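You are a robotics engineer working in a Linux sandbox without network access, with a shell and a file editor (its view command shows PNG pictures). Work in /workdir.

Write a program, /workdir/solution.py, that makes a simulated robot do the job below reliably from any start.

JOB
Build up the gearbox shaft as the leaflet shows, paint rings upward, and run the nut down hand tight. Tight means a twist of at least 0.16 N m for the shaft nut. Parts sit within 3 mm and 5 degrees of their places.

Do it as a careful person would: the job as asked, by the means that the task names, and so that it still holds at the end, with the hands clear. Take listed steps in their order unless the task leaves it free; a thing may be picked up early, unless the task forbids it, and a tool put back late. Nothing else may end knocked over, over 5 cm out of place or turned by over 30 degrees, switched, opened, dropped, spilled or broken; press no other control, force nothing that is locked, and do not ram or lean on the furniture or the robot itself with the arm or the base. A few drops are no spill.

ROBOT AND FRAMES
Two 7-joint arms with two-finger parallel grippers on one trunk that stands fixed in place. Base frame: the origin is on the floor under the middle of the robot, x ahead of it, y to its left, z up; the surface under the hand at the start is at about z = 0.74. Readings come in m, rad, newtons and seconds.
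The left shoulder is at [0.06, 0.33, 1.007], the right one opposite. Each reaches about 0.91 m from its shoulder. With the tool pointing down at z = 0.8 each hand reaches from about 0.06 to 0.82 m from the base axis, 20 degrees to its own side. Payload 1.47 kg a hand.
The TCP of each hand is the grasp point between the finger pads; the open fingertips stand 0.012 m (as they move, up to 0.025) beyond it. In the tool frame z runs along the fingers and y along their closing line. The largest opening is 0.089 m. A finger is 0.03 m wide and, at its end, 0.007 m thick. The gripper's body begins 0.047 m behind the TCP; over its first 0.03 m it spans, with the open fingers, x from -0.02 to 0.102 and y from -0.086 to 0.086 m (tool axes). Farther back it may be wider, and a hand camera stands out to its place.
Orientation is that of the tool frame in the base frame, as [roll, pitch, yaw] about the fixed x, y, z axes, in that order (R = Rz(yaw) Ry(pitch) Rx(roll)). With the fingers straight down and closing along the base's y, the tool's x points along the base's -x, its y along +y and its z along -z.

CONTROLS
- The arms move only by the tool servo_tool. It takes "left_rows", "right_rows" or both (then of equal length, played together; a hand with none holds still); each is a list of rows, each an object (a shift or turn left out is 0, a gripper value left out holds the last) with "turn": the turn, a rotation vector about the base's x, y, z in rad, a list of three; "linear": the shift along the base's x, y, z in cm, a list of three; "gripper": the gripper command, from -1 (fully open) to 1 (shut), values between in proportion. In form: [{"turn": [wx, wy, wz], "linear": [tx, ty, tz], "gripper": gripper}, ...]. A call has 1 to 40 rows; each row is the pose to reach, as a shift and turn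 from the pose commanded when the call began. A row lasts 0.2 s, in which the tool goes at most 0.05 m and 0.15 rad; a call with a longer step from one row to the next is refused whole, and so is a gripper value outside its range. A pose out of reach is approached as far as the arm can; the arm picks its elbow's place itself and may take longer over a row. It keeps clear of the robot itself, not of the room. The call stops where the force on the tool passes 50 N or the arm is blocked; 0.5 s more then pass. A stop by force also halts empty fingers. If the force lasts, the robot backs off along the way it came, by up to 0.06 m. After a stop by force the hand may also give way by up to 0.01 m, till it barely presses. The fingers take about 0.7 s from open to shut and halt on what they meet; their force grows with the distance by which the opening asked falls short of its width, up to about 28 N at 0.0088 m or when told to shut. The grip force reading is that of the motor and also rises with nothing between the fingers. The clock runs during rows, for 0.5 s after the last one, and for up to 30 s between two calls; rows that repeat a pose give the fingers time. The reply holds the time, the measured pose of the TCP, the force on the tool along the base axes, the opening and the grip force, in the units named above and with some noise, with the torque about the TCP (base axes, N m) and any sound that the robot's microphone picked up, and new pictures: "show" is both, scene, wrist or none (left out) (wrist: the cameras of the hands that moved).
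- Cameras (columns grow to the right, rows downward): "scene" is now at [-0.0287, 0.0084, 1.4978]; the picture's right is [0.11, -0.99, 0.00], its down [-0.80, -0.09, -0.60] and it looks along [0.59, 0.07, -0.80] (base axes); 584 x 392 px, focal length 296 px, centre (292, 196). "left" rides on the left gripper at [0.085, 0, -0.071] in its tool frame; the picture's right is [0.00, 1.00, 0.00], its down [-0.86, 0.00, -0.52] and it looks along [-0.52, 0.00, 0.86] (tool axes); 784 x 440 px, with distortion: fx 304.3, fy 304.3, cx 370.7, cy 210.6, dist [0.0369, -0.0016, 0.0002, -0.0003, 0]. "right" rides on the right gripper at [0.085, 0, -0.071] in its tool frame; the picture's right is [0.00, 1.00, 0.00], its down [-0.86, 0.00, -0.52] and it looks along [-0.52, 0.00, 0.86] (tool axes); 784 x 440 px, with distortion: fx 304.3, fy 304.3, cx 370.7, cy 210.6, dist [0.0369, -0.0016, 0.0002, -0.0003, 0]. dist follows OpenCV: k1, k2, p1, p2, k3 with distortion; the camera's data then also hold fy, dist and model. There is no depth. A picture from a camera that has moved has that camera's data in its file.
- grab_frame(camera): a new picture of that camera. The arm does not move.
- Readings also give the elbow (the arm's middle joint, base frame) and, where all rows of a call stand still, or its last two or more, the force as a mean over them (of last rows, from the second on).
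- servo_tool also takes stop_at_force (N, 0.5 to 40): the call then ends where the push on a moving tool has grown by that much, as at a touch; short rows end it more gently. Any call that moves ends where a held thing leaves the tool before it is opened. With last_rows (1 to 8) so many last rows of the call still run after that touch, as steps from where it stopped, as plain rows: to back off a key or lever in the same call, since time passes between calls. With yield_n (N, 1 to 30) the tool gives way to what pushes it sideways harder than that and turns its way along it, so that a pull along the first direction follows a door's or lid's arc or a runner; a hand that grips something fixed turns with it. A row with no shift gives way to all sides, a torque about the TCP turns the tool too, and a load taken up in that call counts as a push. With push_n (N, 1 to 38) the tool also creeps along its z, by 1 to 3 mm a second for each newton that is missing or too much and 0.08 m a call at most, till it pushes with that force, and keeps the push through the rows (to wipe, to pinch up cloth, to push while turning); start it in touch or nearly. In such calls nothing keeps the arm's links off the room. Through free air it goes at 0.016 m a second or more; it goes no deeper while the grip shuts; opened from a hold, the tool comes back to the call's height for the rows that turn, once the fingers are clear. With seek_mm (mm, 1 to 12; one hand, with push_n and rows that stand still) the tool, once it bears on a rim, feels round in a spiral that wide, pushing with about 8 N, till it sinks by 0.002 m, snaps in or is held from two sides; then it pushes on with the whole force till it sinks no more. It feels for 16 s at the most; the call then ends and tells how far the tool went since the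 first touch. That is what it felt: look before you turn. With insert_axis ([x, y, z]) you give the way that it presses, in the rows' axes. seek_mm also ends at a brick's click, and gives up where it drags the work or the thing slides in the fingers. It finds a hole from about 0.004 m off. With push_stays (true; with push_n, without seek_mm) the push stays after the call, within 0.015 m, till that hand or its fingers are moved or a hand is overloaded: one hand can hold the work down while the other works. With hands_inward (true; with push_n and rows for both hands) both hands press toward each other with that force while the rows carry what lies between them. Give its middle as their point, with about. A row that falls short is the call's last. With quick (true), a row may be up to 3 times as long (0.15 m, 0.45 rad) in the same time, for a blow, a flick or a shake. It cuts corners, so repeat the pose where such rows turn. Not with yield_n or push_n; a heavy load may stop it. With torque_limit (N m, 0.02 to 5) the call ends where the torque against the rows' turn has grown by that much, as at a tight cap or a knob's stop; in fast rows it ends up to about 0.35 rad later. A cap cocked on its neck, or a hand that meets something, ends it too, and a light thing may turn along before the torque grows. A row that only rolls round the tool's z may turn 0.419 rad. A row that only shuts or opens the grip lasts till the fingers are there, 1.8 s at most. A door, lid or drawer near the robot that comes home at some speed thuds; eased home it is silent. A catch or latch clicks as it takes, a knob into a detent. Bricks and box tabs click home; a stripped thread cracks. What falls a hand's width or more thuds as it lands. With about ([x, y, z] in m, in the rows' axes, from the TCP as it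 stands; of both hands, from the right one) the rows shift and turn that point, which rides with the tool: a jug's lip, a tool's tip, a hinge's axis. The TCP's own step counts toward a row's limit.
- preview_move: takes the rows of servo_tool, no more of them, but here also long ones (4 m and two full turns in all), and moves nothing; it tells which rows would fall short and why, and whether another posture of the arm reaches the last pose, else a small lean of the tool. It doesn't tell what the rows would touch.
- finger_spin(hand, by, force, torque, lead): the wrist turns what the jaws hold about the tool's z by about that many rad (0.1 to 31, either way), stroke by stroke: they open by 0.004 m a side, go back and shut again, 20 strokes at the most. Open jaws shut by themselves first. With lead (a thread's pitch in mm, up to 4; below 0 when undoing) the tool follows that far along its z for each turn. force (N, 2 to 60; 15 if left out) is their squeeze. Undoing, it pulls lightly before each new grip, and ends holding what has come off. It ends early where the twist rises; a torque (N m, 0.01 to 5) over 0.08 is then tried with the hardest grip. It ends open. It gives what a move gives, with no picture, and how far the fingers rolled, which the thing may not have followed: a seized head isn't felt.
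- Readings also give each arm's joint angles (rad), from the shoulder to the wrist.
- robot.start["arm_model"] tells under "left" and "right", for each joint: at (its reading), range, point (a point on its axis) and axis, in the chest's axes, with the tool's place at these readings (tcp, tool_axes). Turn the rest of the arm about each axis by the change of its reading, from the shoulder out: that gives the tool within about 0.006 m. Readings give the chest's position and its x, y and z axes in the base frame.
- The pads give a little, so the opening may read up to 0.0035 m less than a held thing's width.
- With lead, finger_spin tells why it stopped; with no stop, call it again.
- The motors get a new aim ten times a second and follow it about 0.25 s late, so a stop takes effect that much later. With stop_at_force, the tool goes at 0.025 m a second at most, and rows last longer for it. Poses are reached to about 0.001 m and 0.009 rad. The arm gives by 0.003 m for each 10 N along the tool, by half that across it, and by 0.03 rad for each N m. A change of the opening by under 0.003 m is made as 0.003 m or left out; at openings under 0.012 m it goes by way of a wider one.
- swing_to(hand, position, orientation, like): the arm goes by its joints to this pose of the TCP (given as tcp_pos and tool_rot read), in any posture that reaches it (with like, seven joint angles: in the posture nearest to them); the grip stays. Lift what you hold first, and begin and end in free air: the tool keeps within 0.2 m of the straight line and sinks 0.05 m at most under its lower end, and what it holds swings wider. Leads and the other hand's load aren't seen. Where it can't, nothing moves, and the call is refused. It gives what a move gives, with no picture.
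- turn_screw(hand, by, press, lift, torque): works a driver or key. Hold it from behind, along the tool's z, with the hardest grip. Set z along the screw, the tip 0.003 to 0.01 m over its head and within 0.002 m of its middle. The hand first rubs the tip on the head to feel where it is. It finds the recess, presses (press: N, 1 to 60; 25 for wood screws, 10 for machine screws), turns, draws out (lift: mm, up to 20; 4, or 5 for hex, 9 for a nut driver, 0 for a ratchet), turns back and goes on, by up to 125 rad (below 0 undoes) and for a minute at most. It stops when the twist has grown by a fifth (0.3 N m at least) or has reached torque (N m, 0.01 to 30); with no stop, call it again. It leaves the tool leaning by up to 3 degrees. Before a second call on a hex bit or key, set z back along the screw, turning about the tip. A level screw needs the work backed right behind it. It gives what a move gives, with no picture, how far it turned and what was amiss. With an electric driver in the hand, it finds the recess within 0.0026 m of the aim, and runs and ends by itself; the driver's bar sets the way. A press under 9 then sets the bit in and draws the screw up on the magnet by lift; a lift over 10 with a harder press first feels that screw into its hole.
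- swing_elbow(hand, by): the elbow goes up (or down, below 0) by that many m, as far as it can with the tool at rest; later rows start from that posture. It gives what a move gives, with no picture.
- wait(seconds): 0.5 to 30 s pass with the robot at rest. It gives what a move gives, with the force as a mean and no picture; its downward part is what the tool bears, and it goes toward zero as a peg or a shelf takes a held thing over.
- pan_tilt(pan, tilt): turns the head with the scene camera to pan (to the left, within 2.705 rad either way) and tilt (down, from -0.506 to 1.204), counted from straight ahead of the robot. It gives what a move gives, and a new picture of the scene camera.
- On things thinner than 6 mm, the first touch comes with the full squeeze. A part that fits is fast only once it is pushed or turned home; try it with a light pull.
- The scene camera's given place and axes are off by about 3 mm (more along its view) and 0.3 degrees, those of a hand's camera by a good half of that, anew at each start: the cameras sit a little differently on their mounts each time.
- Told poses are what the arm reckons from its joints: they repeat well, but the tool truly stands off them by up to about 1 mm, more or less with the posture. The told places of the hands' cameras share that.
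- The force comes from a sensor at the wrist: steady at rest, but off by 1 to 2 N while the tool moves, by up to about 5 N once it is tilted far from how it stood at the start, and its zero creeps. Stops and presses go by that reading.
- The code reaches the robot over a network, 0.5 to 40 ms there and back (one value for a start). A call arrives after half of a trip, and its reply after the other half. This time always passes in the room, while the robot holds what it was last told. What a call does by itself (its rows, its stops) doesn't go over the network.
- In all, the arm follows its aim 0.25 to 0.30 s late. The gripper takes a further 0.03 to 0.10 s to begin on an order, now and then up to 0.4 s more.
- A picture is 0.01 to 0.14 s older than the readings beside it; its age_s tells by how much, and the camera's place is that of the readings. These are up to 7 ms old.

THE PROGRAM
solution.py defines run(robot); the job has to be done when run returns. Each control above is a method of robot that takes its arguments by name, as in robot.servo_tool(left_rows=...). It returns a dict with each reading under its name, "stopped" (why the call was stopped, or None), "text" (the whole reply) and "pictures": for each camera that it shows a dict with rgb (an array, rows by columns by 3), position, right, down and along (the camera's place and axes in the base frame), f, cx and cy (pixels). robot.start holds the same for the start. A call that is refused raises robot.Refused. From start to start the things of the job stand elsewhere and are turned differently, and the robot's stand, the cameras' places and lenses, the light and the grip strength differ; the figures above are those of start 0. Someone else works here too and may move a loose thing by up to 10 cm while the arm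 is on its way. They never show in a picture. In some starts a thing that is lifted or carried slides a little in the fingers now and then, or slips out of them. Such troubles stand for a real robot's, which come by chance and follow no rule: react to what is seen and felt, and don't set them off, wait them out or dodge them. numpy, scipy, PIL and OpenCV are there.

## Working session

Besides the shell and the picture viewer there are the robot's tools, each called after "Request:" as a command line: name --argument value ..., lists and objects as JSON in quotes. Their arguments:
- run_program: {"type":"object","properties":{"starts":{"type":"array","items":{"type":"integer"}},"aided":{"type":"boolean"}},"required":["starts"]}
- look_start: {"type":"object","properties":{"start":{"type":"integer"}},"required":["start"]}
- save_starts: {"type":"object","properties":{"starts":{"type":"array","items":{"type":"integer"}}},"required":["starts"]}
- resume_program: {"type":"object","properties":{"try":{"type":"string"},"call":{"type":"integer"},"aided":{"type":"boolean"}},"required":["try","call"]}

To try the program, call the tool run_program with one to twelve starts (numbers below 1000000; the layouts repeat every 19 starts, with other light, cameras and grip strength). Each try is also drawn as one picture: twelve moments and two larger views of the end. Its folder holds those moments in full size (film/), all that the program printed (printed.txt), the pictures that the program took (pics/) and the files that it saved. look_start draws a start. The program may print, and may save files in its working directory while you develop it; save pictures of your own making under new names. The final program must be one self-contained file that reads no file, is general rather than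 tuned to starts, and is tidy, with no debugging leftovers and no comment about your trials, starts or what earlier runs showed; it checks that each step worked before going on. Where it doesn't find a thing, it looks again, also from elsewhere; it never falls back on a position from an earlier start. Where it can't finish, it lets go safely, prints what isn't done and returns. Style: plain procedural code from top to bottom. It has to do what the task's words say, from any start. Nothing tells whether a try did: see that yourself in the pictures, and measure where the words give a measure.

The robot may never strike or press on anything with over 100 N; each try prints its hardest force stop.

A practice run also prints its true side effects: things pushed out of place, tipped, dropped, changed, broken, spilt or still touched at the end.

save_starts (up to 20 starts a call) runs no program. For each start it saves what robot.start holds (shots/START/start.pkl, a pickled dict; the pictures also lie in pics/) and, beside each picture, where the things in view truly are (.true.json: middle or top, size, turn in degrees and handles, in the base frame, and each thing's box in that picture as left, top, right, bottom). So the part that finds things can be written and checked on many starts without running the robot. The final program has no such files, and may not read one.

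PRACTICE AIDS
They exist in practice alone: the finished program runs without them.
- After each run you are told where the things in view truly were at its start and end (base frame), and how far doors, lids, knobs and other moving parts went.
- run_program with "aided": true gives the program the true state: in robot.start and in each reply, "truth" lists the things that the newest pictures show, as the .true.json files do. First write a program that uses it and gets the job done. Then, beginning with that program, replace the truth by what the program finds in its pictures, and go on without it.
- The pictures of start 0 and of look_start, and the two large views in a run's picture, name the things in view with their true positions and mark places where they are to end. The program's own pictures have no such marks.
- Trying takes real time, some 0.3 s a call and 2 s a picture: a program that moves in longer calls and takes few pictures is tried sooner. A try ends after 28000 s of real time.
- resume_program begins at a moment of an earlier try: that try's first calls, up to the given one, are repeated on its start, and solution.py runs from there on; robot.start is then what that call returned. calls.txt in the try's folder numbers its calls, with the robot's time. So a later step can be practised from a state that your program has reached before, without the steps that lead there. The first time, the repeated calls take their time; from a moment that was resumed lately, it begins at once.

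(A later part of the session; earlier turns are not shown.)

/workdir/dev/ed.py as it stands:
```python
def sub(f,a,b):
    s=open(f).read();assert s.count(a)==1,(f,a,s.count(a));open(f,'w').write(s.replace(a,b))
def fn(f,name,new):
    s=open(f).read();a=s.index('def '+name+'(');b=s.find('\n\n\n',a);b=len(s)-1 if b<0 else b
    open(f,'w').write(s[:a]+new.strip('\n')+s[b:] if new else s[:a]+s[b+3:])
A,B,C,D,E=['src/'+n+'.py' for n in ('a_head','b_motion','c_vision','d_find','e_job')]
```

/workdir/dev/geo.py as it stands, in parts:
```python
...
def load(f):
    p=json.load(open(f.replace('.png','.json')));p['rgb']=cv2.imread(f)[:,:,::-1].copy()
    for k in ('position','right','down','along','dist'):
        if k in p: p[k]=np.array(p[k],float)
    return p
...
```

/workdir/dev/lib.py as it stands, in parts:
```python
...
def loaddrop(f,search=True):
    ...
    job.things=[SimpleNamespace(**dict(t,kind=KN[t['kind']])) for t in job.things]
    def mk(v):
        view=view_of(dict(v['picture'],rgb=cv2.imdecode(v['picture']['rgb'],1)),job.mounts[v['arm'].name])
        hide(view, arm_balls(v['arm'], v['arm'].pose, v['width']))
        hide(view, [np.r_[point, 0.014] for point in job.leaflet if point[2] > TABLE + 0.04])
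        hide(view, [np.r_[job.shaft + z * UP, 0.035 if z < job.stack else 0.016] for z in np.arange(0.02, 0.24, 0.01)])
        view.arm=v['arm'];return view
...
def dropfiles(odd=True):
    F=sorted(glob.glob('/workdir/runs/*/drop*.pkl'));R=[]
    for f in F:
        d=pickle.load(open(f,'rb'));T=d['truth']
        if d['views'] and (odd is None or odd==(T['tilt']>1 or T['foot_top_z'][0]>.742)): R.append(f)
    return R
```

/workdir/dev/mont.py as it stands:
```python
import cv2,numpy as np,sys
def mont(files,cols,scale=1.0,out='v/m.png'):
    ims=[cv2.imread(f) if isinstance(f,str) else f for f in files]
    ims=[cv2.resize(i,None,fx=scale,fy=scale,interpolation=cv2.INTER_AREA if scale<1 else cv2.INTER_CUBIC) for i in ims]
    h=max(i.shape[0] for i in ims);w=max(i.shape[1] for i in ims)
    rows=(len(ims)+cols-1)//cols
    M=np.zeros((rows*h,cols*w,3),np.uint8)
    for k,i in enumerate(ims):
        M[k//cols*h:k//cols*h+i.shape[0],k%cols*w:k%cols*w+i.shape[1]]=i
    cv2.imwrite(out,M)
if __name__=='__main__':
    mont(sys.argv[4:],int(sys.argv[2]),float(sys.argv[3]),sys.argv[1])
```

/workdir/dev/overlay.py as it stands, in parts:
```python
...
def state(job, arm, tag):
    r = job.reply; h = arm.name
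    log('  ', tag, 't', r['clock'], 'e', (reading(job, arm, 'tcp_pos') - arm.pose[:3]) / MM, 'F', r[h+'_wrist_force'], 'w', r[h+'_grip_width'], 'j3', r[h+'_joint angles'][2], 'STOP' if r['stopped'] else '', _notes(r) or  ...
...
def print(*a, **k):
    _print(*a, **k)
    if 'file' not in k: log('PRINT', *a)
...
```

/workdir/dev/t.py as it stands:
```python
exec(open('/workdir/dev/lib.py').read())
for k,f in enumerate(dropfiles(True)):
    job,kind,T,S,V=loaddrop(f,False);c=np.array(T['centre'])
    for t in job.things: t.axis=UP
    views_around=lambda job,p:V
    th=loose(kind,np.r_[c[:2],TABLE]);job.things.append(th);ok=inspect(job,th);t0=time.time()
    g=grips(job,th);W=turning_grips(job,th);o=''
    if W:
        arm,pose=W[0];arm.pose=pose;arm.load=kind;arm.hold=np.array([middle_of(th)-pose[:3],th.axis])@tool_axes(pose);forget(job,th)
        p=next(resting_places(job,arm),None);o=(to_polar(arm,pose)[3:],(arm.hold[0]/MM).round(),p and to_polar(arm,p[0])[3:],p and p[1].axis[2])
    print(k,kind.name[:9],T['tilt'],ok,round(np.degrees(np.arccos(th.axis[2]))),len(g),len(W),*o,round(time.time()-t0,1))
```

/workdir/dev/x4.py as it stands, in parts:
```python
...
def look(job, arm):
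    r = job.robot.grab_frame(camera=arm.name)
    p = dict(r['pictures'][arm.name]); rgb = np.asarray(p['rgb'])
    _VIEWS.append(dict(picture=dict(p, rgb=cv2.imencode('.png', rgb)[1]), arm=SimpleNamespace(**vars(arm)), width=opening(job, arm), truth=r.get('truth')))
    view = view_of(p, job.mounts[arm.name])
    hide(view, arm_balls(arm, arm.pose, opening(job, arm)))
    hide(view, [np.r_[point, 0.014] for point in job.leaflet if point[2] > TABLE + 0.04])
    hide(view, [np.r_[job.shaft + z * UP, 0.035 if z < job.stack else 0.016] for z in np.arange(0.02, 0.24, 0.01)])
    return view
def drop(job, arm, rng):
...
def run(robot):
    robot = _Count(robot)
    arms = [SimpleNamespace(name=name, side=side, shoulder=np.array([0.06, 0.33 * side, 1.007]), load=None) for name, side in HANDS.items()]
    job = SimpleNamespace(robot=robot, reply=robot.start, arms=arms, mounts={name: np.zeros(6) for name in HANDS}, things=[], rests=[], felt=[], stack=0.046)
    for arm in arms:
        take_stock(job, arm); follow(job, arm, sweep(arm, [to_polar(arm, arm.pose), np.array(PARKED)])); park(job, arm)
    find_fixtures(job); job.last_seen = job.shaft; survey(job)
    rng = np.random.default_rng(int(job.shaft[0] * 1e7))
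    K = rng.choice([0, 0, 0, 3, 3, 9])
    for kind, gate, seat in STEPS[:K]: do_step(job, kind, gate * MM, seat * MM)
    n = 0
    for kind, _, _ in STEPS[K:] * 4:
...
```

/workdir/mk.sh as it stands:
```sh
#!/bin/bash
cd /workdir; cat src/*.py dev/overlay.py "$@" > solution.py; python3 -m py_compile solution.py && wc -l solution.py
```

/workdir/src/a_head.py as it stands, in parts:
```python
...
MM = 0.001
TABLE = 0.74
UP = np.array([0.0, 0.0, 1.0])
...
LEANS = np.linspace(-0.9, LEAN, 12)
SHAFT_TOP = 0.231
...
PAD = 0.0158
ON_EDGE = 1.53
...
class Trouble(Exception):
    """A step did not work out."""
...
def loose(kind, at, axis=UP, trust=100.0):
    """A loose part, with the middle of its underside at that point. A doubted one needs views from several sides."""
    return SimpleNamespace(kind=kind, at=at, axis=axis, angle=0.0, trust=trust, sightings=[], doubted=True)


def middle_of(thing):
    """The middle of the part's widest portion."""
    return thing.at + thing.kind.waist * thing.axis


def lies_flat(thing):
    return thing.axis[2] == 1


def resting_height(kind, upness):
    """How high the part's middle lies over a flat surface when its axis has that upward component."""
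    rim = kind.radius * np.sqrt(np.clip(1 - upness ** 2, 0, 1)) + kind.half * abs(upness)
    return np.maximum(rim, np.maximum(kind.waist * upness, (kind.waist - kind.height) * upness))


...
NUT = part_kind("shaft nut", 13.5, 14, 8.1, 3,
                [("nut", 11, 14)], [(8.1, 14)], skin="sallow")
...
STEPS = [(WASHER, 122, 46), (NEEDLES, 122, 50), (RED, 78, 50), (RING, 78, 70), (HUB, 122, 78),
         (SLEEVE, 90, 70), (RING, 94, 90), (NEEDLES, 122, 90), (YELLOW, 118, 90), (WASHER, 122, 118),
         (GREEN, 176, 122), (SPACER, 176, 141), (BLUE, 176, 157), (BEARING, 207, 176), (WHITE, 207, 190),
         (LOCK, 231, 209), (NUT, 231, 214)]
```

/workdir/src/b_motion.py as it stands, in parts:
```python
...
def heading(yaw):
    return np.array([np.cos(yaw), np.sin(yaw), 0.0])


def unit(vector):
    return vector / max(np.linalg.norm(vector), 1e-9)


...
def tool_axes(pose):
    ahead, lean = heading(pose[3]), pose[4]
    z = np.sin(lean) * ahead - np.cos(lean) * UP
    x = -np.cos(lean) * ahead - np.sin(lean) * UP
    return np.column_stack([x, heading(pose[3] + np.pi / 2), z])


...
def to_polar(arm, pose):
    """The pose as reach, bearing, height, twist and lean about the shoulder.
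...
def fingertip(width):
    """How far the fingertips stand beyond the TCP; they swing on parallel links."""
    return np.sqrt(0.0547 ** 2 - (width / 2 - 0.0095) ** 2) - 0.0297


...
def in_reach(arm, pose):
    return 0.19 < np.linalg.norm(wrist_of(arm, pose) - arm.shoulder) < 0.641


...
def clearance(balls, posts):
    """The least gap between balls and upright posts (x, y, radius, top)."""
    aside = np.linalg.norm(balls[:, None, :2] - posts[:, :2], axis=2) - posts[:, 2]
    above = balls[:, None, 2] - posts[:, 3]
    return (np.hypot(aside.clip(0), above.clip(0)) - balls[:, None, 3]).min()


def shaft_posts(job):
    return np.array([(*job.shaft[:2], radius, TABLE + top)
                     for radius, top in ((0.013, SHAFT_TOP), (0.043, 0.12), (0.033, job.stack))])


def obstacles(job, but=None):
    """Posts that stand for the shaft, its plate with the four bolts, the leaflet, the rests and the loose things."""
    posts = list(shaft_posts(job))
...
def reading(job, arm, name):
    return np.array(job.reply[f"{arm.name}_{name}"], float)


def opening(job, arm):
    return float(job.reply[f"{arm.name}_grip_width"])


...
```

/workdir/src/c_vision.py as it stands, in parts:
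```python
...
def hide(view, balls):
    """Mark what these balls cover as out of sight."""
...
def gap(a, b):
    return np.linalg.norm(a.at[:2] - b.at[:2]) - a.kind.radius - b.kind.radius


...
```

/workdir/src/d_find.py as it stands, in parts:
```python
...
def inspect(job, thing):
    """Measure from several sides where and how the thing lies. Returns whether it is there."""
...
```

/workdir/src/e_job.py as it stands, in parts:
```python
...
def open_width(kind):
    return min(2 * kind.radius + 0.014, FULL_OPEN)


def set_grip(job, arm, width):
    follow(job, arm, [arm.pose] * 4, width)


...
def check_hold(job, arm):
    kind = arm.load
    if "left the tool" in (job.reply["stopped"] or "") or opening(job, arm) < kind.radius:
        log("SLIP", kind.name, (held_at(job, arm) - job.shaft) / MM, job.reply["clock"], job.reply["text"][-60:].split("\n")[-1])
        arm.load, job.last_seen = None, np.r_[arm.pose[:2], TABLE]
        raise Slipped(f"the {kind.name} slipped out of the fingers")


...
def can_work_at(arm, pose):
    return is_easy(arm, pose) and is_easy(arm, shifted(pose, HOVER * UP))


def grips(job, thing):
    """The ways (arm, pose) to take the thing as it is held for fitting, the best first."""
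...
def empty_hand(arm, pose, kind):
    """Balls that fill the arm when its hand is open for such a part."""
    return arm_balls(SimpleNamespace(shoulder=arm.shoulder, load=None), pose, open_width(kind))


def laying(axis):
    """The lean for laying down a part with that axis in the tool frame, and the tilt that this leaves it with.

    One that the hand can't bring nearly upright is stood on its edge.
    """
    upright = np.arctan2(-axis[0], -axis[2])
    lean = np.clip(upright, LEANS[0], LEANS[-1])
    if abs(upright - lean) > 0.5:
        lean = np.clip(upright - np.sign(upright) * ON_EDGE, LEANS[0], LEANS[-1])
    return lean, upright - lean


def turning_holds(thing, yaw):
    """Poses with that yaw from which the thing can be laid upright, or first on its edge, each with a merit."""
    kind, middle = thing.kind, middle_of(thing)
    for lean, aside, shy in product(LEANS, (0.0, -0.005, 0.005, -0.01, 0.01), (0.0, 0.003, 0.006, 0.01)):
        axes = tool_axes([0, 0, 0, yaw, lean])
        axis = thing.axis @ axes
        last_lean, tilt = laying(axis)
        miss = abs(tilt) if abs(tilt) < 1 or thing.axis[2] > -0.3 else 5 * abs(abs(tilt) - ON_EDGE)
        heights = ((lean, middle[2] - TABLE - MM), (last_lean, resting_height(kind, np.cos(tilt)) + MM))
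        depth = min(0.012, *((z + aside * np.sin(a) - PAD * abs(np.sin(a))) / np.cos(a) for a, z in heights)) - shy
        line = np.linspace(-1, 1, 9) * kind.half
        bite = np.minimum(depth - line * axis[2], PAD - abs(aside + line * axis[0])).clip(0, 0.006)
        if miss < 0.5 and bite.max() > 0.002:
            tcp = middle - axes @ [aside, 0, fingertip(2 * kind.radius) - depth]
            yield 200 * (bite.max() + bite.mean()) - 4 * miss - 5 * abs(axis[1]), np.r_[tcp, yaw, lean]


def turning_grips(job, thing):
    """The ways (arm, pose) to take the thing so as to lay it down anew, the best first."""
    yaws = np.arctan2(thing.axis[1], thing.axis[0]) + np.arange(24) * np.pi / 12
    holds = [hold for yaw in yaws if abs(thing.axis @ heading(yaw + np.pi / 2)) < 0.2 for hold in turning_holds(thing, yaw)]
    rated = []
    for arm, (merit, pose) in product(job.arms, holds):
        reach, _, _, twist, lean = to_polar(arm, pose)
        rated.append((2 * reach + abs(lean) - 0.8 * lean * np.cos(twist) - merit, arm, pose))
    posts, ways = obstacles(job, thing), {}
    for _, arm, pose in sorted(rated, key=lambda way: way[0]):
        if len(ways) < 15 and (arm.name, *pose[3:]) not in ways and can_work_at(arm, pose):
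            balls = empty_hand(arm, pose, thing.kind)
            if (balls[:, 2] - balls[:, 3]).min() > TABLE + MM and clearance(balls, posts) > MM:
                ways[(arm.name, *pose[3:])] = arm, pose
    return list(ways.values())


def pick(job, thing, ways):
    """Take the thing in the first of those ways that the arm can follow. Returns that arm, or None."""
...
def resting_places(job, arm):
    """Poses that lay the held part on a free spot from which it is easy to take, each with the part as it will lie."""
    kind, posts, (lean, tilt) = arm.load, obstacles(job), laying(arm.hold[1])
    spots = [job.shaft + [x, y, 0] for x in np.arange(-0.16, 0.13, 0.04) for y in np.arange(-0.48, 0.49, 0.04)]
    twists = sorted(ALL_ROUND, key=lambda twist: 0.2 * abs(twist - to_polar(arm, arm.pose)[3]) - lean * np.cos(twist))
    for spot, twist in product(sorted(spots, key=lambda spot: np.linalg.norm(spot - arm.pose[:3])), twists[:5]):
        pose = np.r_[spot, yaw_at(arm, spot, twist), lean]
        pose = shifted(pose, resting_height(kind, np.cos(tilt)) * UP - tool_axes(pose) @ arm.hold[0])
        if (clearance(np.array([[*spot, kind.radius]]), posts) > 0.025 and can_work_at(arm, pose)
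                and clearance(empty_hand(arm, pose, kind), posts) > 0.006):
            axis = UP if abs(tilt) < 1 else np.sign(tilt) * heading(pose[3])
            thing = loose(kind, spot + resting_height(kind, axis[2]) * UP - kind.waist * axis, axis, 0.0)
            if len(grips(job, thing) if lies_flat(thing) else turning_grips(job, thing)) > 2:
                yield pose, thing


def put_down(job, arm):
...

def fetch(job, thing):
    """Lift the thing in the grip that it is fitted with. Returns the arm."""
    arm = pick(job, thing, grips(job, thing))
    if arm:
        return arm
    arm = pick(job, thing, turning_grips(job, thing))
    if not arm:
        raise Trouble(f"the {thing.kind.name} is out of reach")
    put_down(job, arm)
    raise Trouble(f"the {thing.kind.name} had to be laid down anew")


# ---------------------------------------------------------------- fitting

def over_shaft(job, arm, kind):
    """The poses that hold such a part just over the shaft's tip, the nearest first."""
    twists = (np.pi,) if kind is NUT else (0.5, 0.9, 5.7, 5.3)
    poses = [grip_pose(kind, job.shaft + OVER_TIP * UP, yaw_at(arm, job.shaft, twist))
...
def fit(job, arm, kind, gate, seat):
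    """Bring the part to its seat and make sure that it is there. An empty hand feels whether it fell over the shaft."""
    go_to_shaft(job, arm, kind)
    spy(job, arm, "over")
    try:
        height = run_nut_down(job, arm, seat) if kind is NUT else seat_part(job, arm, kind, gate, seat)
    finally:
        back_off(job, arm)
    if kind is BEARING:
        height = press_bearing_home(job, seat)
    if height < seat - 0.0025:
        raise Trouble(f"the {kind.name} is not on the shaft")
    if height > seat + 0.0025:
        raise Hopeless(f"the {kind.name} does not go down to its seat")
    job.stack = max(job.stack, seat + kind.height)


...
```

```bash
cd /workdir && cat > dev/t3.py <<'E'
exec(open('/workdir/dev/lib.py').read())
F=dropfiles(True)
for k in (0,16,23,26,21):
    job,kind,T,S,V=loaddrop(F[k],False);c=np.array(T['centre'])
    for t in job.things: t.axis=UP
    views_around=lambda job,p:V
    th=loose(kind,np.r_[c[:2],TABLE]);job.things.append(th);ok=inspect(job,th)
    print(k,kind.name,middle_of(th),(middle_of(th)-job.shaft)/MM,th.axis)
    yaws = np.arctan2(th.axis[1], th.axis[0]) + np.arange(24) * np.pi / 12
    holds = [hold for yaw in yaws if abs(th.axis @ heading(yaw + np.pi / 2)) < 0.2 for hold in turning_holds(th, yaw)]
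    posts=obstacles(job,th);seen={}
    for arm,(m,pose) in product(job.arms,holds):
        balls = empty_hand(arm, pose, kind)
        key=(arm.name,round(pose[3],2),round(pose[4],2))
        r=(round(clearance(balls,posts)/MM,1),round(((balls[:,2]-balls[:,3]).min()-TABLE)/MM,1),round(to_polar(arm,pose)[3],2),in_reach(arm,pose),can_work_at(arm,pose))
        if key not in seen or r>seen[key]: seen[key]=r
    for key in seen:
        if seen[key][3]: print('   ',key[0],float(key[1]),float(key[2]),*[float(x) for x in seen[key]])
E
python3 dev/t3.py
```

```text
0 needle bearing [0.58 0.17 0.76] [ 45.92 120.82  16.14] [-0.6   0.8   0.05]
    left 2.21 -0.9 -2.2 7.0 2.48 1.0 1.0
    left 2.21 -0.75 -4.0 14.4 2.49 1.0 1.0
    left 2.21 -0.6 -4.0 15.4 2.5 1.0 1.0
    left 2.21 -0.45 -4.0 12.4 2.49 1.0 1.0
    left 2.21 -0.3 -4.3 12.7 2.49 1.0 1.0
    left 5.35 0.15 -5.8 15.2 5.65 1.0 1.0
    left 5.35 0.3 -4.3 12.7 5.63 1.0 1.0
    left 5.35 0.45 -4.0 12.4 5.63 1.0 1.0
    left 5.35 0.6 -4.0 14.0 5.63 1.0 1.0
    left 5.35 0.75 -4.0 15.2 5.63 1.0 1.0
16 needle bearing [ 0.7  -0.02  0.76] [68.06 76.83 16.29] [ 0.   -1.    0.02]
    right -1.57 -0.9 -28.0 14.5 2.0 1.0 1.0
    right -1.57 -0.75 -27.7 12.0 2.0 1.0 1.0
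    right -1.57 -0.6 -18.4 15.2 2.01 1.0 1.0
    right -1.57 -0.45 -19.3 12.4 1.99 1.0 1.0
    right -1.57 -0.3 -27.4 12.7 1.99 1.0 1.0
    right 1.57 0.15 -20.9 15.0 5.16 1.0 1.0
    right 1.57 0.3 -27.4 12.7 5.13 1.0 1.0
    right 1.57 0.45 -22.5 12.8 5.14 1.0 1.0
    right 1.57 0.6 -24.9 13.4 5.14 1.0 1.0
    right 1.57 0.75 -28.0 13.5 5.14 1.0 1.0
23 needle bearing [ 0.74 -0.39  0.76] [ 148.94 -386.14   16.12] [ 0.69 -0.72  0.02]
26 needle bearing [ 0.74 -0.39  0.76] [ 148.52 -386.1    16.04] [ 0.7  -0.71  0.01]
21 yellow gear [ 0.66 -0.    0.76] [73.53 48.28 18.21] [-0.31  0.15 -0.94]
    left 2.68 -0.9 -16.3 5.4 3.18 1.0 1.0
    left 2.68 -0.75 -19.8 8.2 3.18 1.0 1.0
    left 2.68 -0.6 -21.4 10.4 3.18 1.0 1.0
    left 2.68 -0.45 -17.7 10.4 3.18 1.0 1.0
    left 2.94 -0.9 -28.0 16.8 3.44 1.0 1.0
    left 2.94 -0.75 -28.0 8.2 3.45 1.0 1.0
    left 2.94 -0.6 -27.8 15.3 3.44 1.0 1.0
    left 2.94 -0.45 -19.6 15.8 3.44 1.0 1.0
    left 3.2 -0.9 -32.0 16.8 3.71 1.0 1.0
    left 3.2 -0.75 -32.0 17.8 3.71 1.0 1.0
    left 3.2 -0.6 -27.6 15.3 3.7 1.0 1.0
    left 5.29 0.45 -11.0 11.9 5.79 1.0 1.0
    left 5.29 0.6 -7.0 8.8 5.79 1.0 1.0
    left 5.29 0.75 -7.0 3.7 5.79 1.0 1.0
    left 5.55 0.3 -12.0 16.0 6.06 1.0 0.0
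    left 5.55 0.45 -12.0 15.5 6.06 1.0 0.0
    left 5.55 0.6 -12.0 18.6 6.06 1.0 0.0
    left 5.55 0.75 -12.0 13.3 6.06 1.0 0.0
    left 5.82 0.3 -15.9 10.5 0.04 1.0 0.0
    left 5.82 0.45 -20.4 10.4 0.04 1.0 0.0
    left 5.82 0.6 -19.5 8.8 0.04 1.0 0.0
    left 5.82 0.75 -17.6 3.7 0.04 1.0 0.0
    left 6.08 0.3 -15.8 13.4 0.3 1.0 0.0
    left 6.08 0.45 -24.1 13.1 0.3 1.0 0.0
    left 6.08 0.6 -28.0 18.6 0.3 1.0 0.0
    left 6.08 0.75 -28.0 5.9 0.31 1.0 0.0
    left 6.34 0.45 -23.2 15.8 0.56 1.0 1.0
    left 6.34 0.6 -28.0 18.6 0.56 1.0 1.0
    left 6.34 0.75 -32.0 13.3 0.57 1.0 1.0
    left 8.43 -0.9 -7.0 9.1 2.65 1.0 1.0
    left 8.43 -0.75 -7.0 8.2 2.65 1.0 1.0
    left 8.43 -0.6 -7.0 8.8 2.64 1.0 1.0
    left 8.7 -0.9 -12.0 16.8 2.92 1.0 1.0
    left 8.7 -0.75 -12.0 17.8 2.92 1.0 1.0
    left 8.7 -0.6 -12.0 18.6 2.92 1.0 1.0
    left 8.7 -0.45 -12.0 15.5 2.91 1.0 1.0
    right 2.68 -0.9 -16.3 5.4 4.13 1.0 1.0
    right 2.68 -0.75 -19.8 8.2 4.13 1.0 1.0
    right 2.68 -0.6 -21.4 10.4 4.11 1.0 1.0
    right 2.68 -0.45 -17.7 10.4 4.1 1.0 1.0
    right 2.94 -0.9 -28.0 16.8 3.86 1.0 1.0
    right 2.94 -0.75 -28.0 8.2 3.86 1.0 1.0
    right 2.94 -0.6 -27.8 15.3 3.85 1.0 1.0
    right 2.94 -0.45 -19.6 15.8 3.85 1.0 1.0
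    right 3.2 -0.9 -32.0 16.8 3.59 1.0 1.0
    right 3.2 -0.75 -32.0 17.8 3.59 1.0 1.0
    right 3.2 -0.6 -27.6 15.3 3.59 1.0 1.0
    right 5.29 0.45 -11.0 11.9 1.52 1.0 1.0
    right 5.29 0.6 -7.0 8.8 1.52 1.0 1.0
    right 5.29 0.75 -7.0 3.7 1.51 1.0 1.0
    right 5.55 0.3 -12.0 16.0 1.25 1.0 1.0
    right 5.55 0.45 -12.0 15.5 1.25 1.0 1.0
    right 5.55 0.6 -12.0 18.6 1.23 1.0 1.0
    right 5.55 0.75 -12.0 13.3 1.24 1.0 1.0
    right 5.82 0.3 -18.0 20.0 0.96 1.0 1.0
    right 5.82 0.45 -20.4 10.4 0.96 1.0 1.0
    right 5.82 0.6 -19.5 8.8 0.99 1.0 1.0
    right 5.82 0.75 -17.6 3.7 0.99 1.0 1.0
    right 6.08 0.3 -20.7 18.6 0.71 1.0 1.0
    right 6.08 0.45 -24.1 13.1 0.7 1.0 1.0
    right 6.08 0.6 -28.0 18.6 0.71 1.0 1.0
    right 6.08 0.75 -28.0 5.9 0.72 1.0 1.0
    right 6.34 0.45 -23.2 15.8 0.44 1.0 1.0
    right 6.34 0.6 -28.0 18.6 0.45 1.0 1.0
    right 6.34 0.75 -32.0 13.3 0.45 1.0 1.0
    right 8.43 -0.9 -7.0 9.1 4.65 1.0 1.0
    right 8.43 -0.75 -7.0 8.2 4.66 1.0 1.0
    right 8.43 -0.6 -7.0 8.8 4.66 1.0 1.0
    right 8.7 -0.9 -12.0 16.8 4.38 1.0 1.0
    right 8.7 -0.75 -12.0 17.8 4.38 1.0 1.0
    right 8.7 -0.6 -12.0 18.6 4.37 1.0 1.0
    right 8.7 -0.45 -12.0 15.5 4.39 1.0 1.0
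```

```bash
cd /workdir && cp -r src dev/src_bak1 && cat > /tmp/e1.py <<'EOF'
exec(open('dev/ed.py').read())
fn(E,'laying','''
def laying(axis):
    """The lean for laying down a part with that axis in the tool frame, and how far from upright that leaves it.

    One that the hand can't bring nearly upright is stood on its edge, or else laid on its face.
    """
    if abs(axis[1]) > 0.7:
        return 0.0, ON_EDGE
    upright = np.arctan2(-axis[0], -axis[2])
    for tilt, leeway in ((0.0, 0.5), (ON_EDGE, 0.08), (np.pi, np.pi)):
        lean = np.clip(upright - np.sign(upright) * tilt, LEANS[0], LEANS[-1])
        if abs(abs(upright - lean) - tilt) < leeway:
            return lean, abs(upright - lean)
''')
fn(E,'turning_holds','''
def turning_holds(thing, top, yaw):
    """Poses with that yaw from which the thing can be laid down, rated by their bite and by how far top comes up."""
    kind, middle = thing.kind, middle_of(thing)
    for lean in LEANS:
        axes = tool_axes([0, 0, 0, yaw, lean])
        axis = top @ axes
        last_lean, tilt = laying(axis)
        heights = ((lean, middle[2] - TABLE - MM), (last_lean, resting_height(kind, np.cos(tilt)) + MM))
        line, askew = np.linspace(-1, 1, 9) * kind.half, min(abs(axis[1]), np.hypot(axis[0], axis[2]))
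        for aside, shy in product((0.0, -0.005, 0.005, -0.01, 0.01), (0.0, 0.003, 0.006, 0.01)) if askew < 0.33 else ():
            depth = min(0.012, *((z + aside * np.sin(a) - PAD * abs(np.sin(a))) / np.cos(a) for a, z in heights)) - shy
            bite = np.minimum(depth - line * axis[2], PAD - abs(aside + line * axis[0])).clip(0, 0.006)
            if bite.max() > 0.002:
                tcp = middle - axes @ [aside, 0, fingertip(2 * kind.radius) - depth]
                yield 200 * (bite.max() + bite.mean()) - 4 * tilt - 7 * askew, np.r_[tcp, yaw, lean]
''')
fn(E,'turning_grips','''
def turning_grips(job, thing):
    """The ways (arm, pose) to take the thing so as to lay it down anew, the best first."""
    yaws = np.arctan2(thing.axis[1], thing.axis[0]) + np.arange(24) * np.pi / 12
    holds = [hold for yaw in yaws for hold in turning_holds(thing, yaw)]
    rated = []
    for arm, (merit, pose) in product(job.arms, holds):
        reach, _, _, twist, lean = to_polar(arm, pose)
        rated.append((2 * reach + abs(lean) - 0.8 * lean * np.cos(twist) - merit, arm, pose))
    posts, ways = obstacles(job, thing), {}
    for _, arm, pose in sorted(rated, key=lambda way: way[0]):
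        if len(ways) < 15 and (arm.name, *pose[3:]) not in ways and can_work_at(arm, pose):
            balls = empty_hand(arm, pose, thing.kind)
            if (balls[:, 2] - balls[:, 3]).min() > TABLE + MM and clearance(balls, posts) > MM:
                ways[(arm.name, *pose[3:])] = arm, pose
    return list(ways.values())
''')
sub(E,'def turning_holds(thing, top, yaw):\n    """Poses with that yaw from which the thing can be laid down, rated by their bite and by how far top comes up."""','def turning_holds(thing, yaw):\n    """Poses with that yaw that hold the thing, rated by their bite and by how nearly upright they can lay it."""')
sub(E,'        axis = top @ axes\n','        axis = axis_in_hand(thing, axes)\n')
fn(E,'grasp','''
def axis_in_hand(thing, axes):
    """The thing's axis in a tool frame with those axes. Any part but a gear may have either face on top."""
    axis = thing.axis @ axes
    return axis if thing.kind.is_gear or axis[2] < 0 else -axis


def grasp(job, arm, thing):
    """Shut the fingers on the thing; if they don't meet its width, open them again. Returns whether they hold it."""
    kind, axes = thing.kind, tool_axes(arm.pose)
    axis = axis_in_hand(thing, axes)
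    set_grip(job, arm, 0.0)
    state(job, arm, "gripped")
    tcp = np.r_[arm.pose[:2], reading(job, arm, "tcp_pos")[2]]
    arm.span = kind.height if abs(axis[1]) > 0.7 else 2 * kind.radius
    if -0.0037 < opening(job, arm) - arm.span < (0.0015 if lies_flat(thing) and kind is not NUT else 0.005):
        arm.load, arm.hold = kind, np.array([(middle_of(thing) - tcp) @ axes, axis])
    else:
        set_grip(job, arm, open_width(kind))
    return bool(arm.load)
''')
sub(E,'opening(job, arm) < kind.radius:','opening(job, arm) < arm.span / 2:')
sub(E,'''            axis = UP if abs(tilt) < 1 else np.sign(tilt) * heading(pose[3])
''','''            axis = tool_axes(pose) @ arm.hold[1]
            axis = unit(axis * (UP if abs(axis[2]) > 0.3 else 1 - UP))
''')
fn(E,'fetch','''
def fetch(job, thing):
    """Lift the thing in the grip that it is fitted with. Returns the arm.

    Where it lies askew or hemmed in, it or a neighbour is laid down anew instead.
    """
    arm = pick(job, thing, grips(job, thing))
    if arm:
        return arm
    for other in sorted(job.things, key=lambda other: (other is not thing, gap(thing, other))):
        if other is thing or (gap(thing, other) < 0.03 and inspect(job, other)):
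            arm = pick(job, other, turning_grips(job, other))
            if arm:
                put_down(job, arm)
                raise Trouble(f"the {other.kind.name} had to be laid down anew")
    raise Trouble(f"the {thing.kind.name} is out of reach")
''')
fn(B,'shaft_posts','''
def shaft_posts(job):
    """Posts that stand for the shaft and the parts fitted so far."""
    steps = [(0.013, SHAFT_TOP), (0.037, 0.046)]
    steps += [(kind.radius + MM, seat * MM + kind.height) for kind, _, seat in STEPS[:len(STEPS) - len(job.todo)]]
    return np.array([(*job.shaft[:2], radius, TABLE + top) for radius, top in steps])
''')
sub(D,'''    hide(view, [np.r_[job.shaft + z * UP, 0.035 if z < job.stack else 0.016] for z in np.arange(0.02, 0.24, 0.01)])
''','''    hide(view, [np.array([x, y, z, np.clip(radius, 0.016, 0.035)]) for x, y, radius, top in shaft_posts(job)
                for z in np.arange(TABLE + 0.02, top, 0.01)])
''')
sub(E,'    job.stack = max(job.stack, seat + kind.height)\n','')
sub(E,', felt=[], stack=0.046)',', felt=[])')
EOF
python3 /tmp/e1.py && grep -n "job.stack" src/*.py dev/x4.py dev/overlay.py; python3 - <<'E'
import pickle,glob
from types import SimpleNamespace
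for f in sorted(glob.glob('/workdir/runs/*/drop*.pkl'))[:40:8]:
    d=pickle.load(open(f,'rb'));j=pickle.loads(d['job']);print(j.keys(),j['stack'],j.get('todo'))
E
```

```text
dev/x4.py:10:    hide(view, [np.r_[job.shaft + z * UP, 0.035 if z < job.stack else 0.016] for z in np.arange(0.02, 0.24, 0.01)])
dict_keys(['arms', 'mounts', 'rests', 'felt', 'stack', 'shaft', 'stand', 'leaflet', 'last_seen', 'things', 'others']) 0.046 None
dict_keys(['arms', 'mounts', 'rests', 'felt', 'stack', 'shaft', 'stand', 'leaflet', 'last_seen', 'things', 'others']) 0.046 None
dict_keys(['arms', 'mounts', 'rests', 'felt', 'stack', 'shaft', 'stand', 'leaflet', 'last_seen', 'things', 'others']) 0.078 None
dict_keys(['arms', 'mounts', 'rests', 'felt', 'stack', 'shaft', 'stand', 'leaflet', 'last_seen', 'things', 'others']) 0.046 None
dict_keys(['arms', 'mounts', 'rests', 'felt', 'stack', 'shaft', 'stand', 'leaflet', 'last_seen', 'things', 'others']) 0.046 None
```

```bash
cd /workdir && python3 - <<'E'
exec(open('dev/ed.py').read())
sub('dev/lib.py',"    def mk(v):\n","    for t in job.things: t.axis=getattr(t,'axis',UP)\n    job.todo=[k for k,_,s in STEPS if s*MM+k.height>job.stack+1e-6]\n    def mk(v):\n")
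sub('dev/t.py',"arm.hold=np.array([middle_of(th)-pose[:3],th.axis])@tool_axes(pose)","arm.hold=np.array([(middle_of(th)-pose[:3])@tool_axes(pose),axis_in_hand(th,tool_axes(pose))])")
sub('dev/t.py',"p and p[1].axis[2])","p and p[1].axis[2],np.round(laying(arm.hold[1])[1],2),arm.hold[1][1].round(2))")
E
time python3 dev/t.py
```

```text
0 needle be 90 True 87 0 15 [ 2.75 -0.75] [10.  0. 31.] [0.92 0.75] 1.0 0.02 -0.26 1.0
1 synchro r 180 True 0 14 15 [ 3.19 -0.  ] [ 5.  0. 19.] [ 3.3 -0. ] 1.0 0.0 0.0 0.2
2 shift sle 180 True 0 9 15 [ 3.2 -0. ] [5. 0. 9.] [ 3.3 -0. ] 1.0 0.0 0.0 0.3
3 yellow ge 13 True 19 0 15 [ 0.7 -0. ] [-5.  0.  6.] [0.51 0.34] 1.0 0.0 0.0 0.3
4 green gea 0 True 10 0 15 [ 3.19 -0.  ] [-10.   0.  13.] [ 3.3  -0.17] 1.0 0.0 -0.0 0.2
5 synchro r 6 True 8 0 15 [ 3.24 -0.  ] [-10.   0.  18.] [ 3.3  -0.14] 1.0 0.0 -0.0 0.2
6 synchro h 16 True 9 0 15 [ 3.64 -0.  ] [10. -0. 16.] [3.71 0.16] 1.0 0.0 0.0 0.3
7 shift sle 180 True 0 9 15 [ 3.22 -0.  ] [5. 0. 9.] [ 3.3 -0. ] 1.0 0.0 0.0 0.3
8 synchro r 6 True 5 0 15 [ 3.15 -0.  ] [-10.  -0.  18.] [ 3.3  -0.09] 1.0 0.0 0.0 0.2
9 needle be 90 True 89 0 15 [5.56 0.75] [-0. -0. 19.] [ 3.3  -0.81] 1.0 0.0 -0.0 0.3
10 lock wash 68 True 68 0 15 [ 3.07 -0.15] [10.  0. 20.] [5.69 0.75] 1.0 0.28 -0.0 0.1
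11 red gear 180 True 180 0 15 [ 2.74 -0.9 ] [-0. -0.  3.] [0.5  0.71] 0.0 1.53 0.0 0.5
12 needle be 90 True 88 0 15 [0.83 0.6 ] [-0. -0. 19.] [ 2.89 -0.9 ] 1.0 0.04 -0.0 0.3
13 yellow ge 180 True 180 0 15 [0.36 0.75] [10. -0. 10.] [ 2.89 -0.86] 0.0 1.53 0.0 0.3
14 green gea 180 True 180 0 15 [ 3.14 -0.9 ] [-10.   0.  13.] [5.68 0.71] 0.0 1.53 0.0 0.4
15 shift sle 180 True 0 17 15 [ 3.26 -0.  ] [5. 0. 9.] [ 3.71 -0.  ] 1.0 0.0 0.0 0.3
16 needle be 90 True 89 0 15 [5.2  0.75] [-0.  0. 20.] [ 2.49 -0.84] 1.0 0.0 0.0 0.3
17 yellow ge 180 True 178 0 15 [5.89 0.75] [-5. -0.  6.] [ 3.3  -0.88] 0.0 1.53 0.03 0.4
18 lock wash 180 True 0 2 15 [ 3.24 -0.  ] [10.  0. 23.] [ 3.3 -0. ] 1.0 0.0 0.0 0.3
19 synchro r 180 True 0 14 15 [ 2.77 -0.  ] [ 5. -0. 19.] [ 2.9 -0. ] 1.0 0.0 0.0 0.2
20 shift sle 171 True 9 0 15 [ 4.85 -0.  ] [-0.  0. 16.] [ 4.5  -0.16] 1.0 0.0 -0.0 0.5
21 yellow ge 162 True 160 0 15 [5.26 0.6 ] [-0.  0. 18.] [ 2.49 -0.83] 0.0 1.53 -0.3 2.4
22 ball bear 37 True 7 0 15 [ 5.48 -0.  ] [10.  0. 16.] [5.71 0.11] 1.0 0.0 0.0 0.2
23 needle be 90 True 89 0 15 [0.73 0.75] [ 0. -0. 20.] [ 2.89 -0.84] 1.0 0.0 -0.0 0.1
24 synchro h 171 True 8 0 15 [ 2.53 -0.  ] [10.  0. 16.] [2.09 0.14] 1.0 0.0 0.0 0.2
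25 synchro r 165 True 14 0 15 [ 2.46 -0.15] [10.  0. 18.] [2.49 0.09] 1.0 0.0 0.0 0.2
26 needle be 90 True 89 0 15 [0.73 0.75] [-0. -0. 20.] [ 2.89 -0.83] 1.0 0.0 -0.0 0.2
27 lock wash 0 True 15 0 15 [2.85 0.15] [-10.   0.  22.] [ 2.9  -0.11] 1.0 0.0 0.0 0.2
28 synchro r 7 True 7 0 15 [1.1  0.15] [ 5. -0. 17.] [0.89 0.03] 1.0 0.0 -0.03 0.3
real	0m31.693s
user	0m49.020s
sys	0m0.624s
```

```bash
cd /workdir && ./mk.sh dev/x5.py
```

```text
1573 solution.py
```

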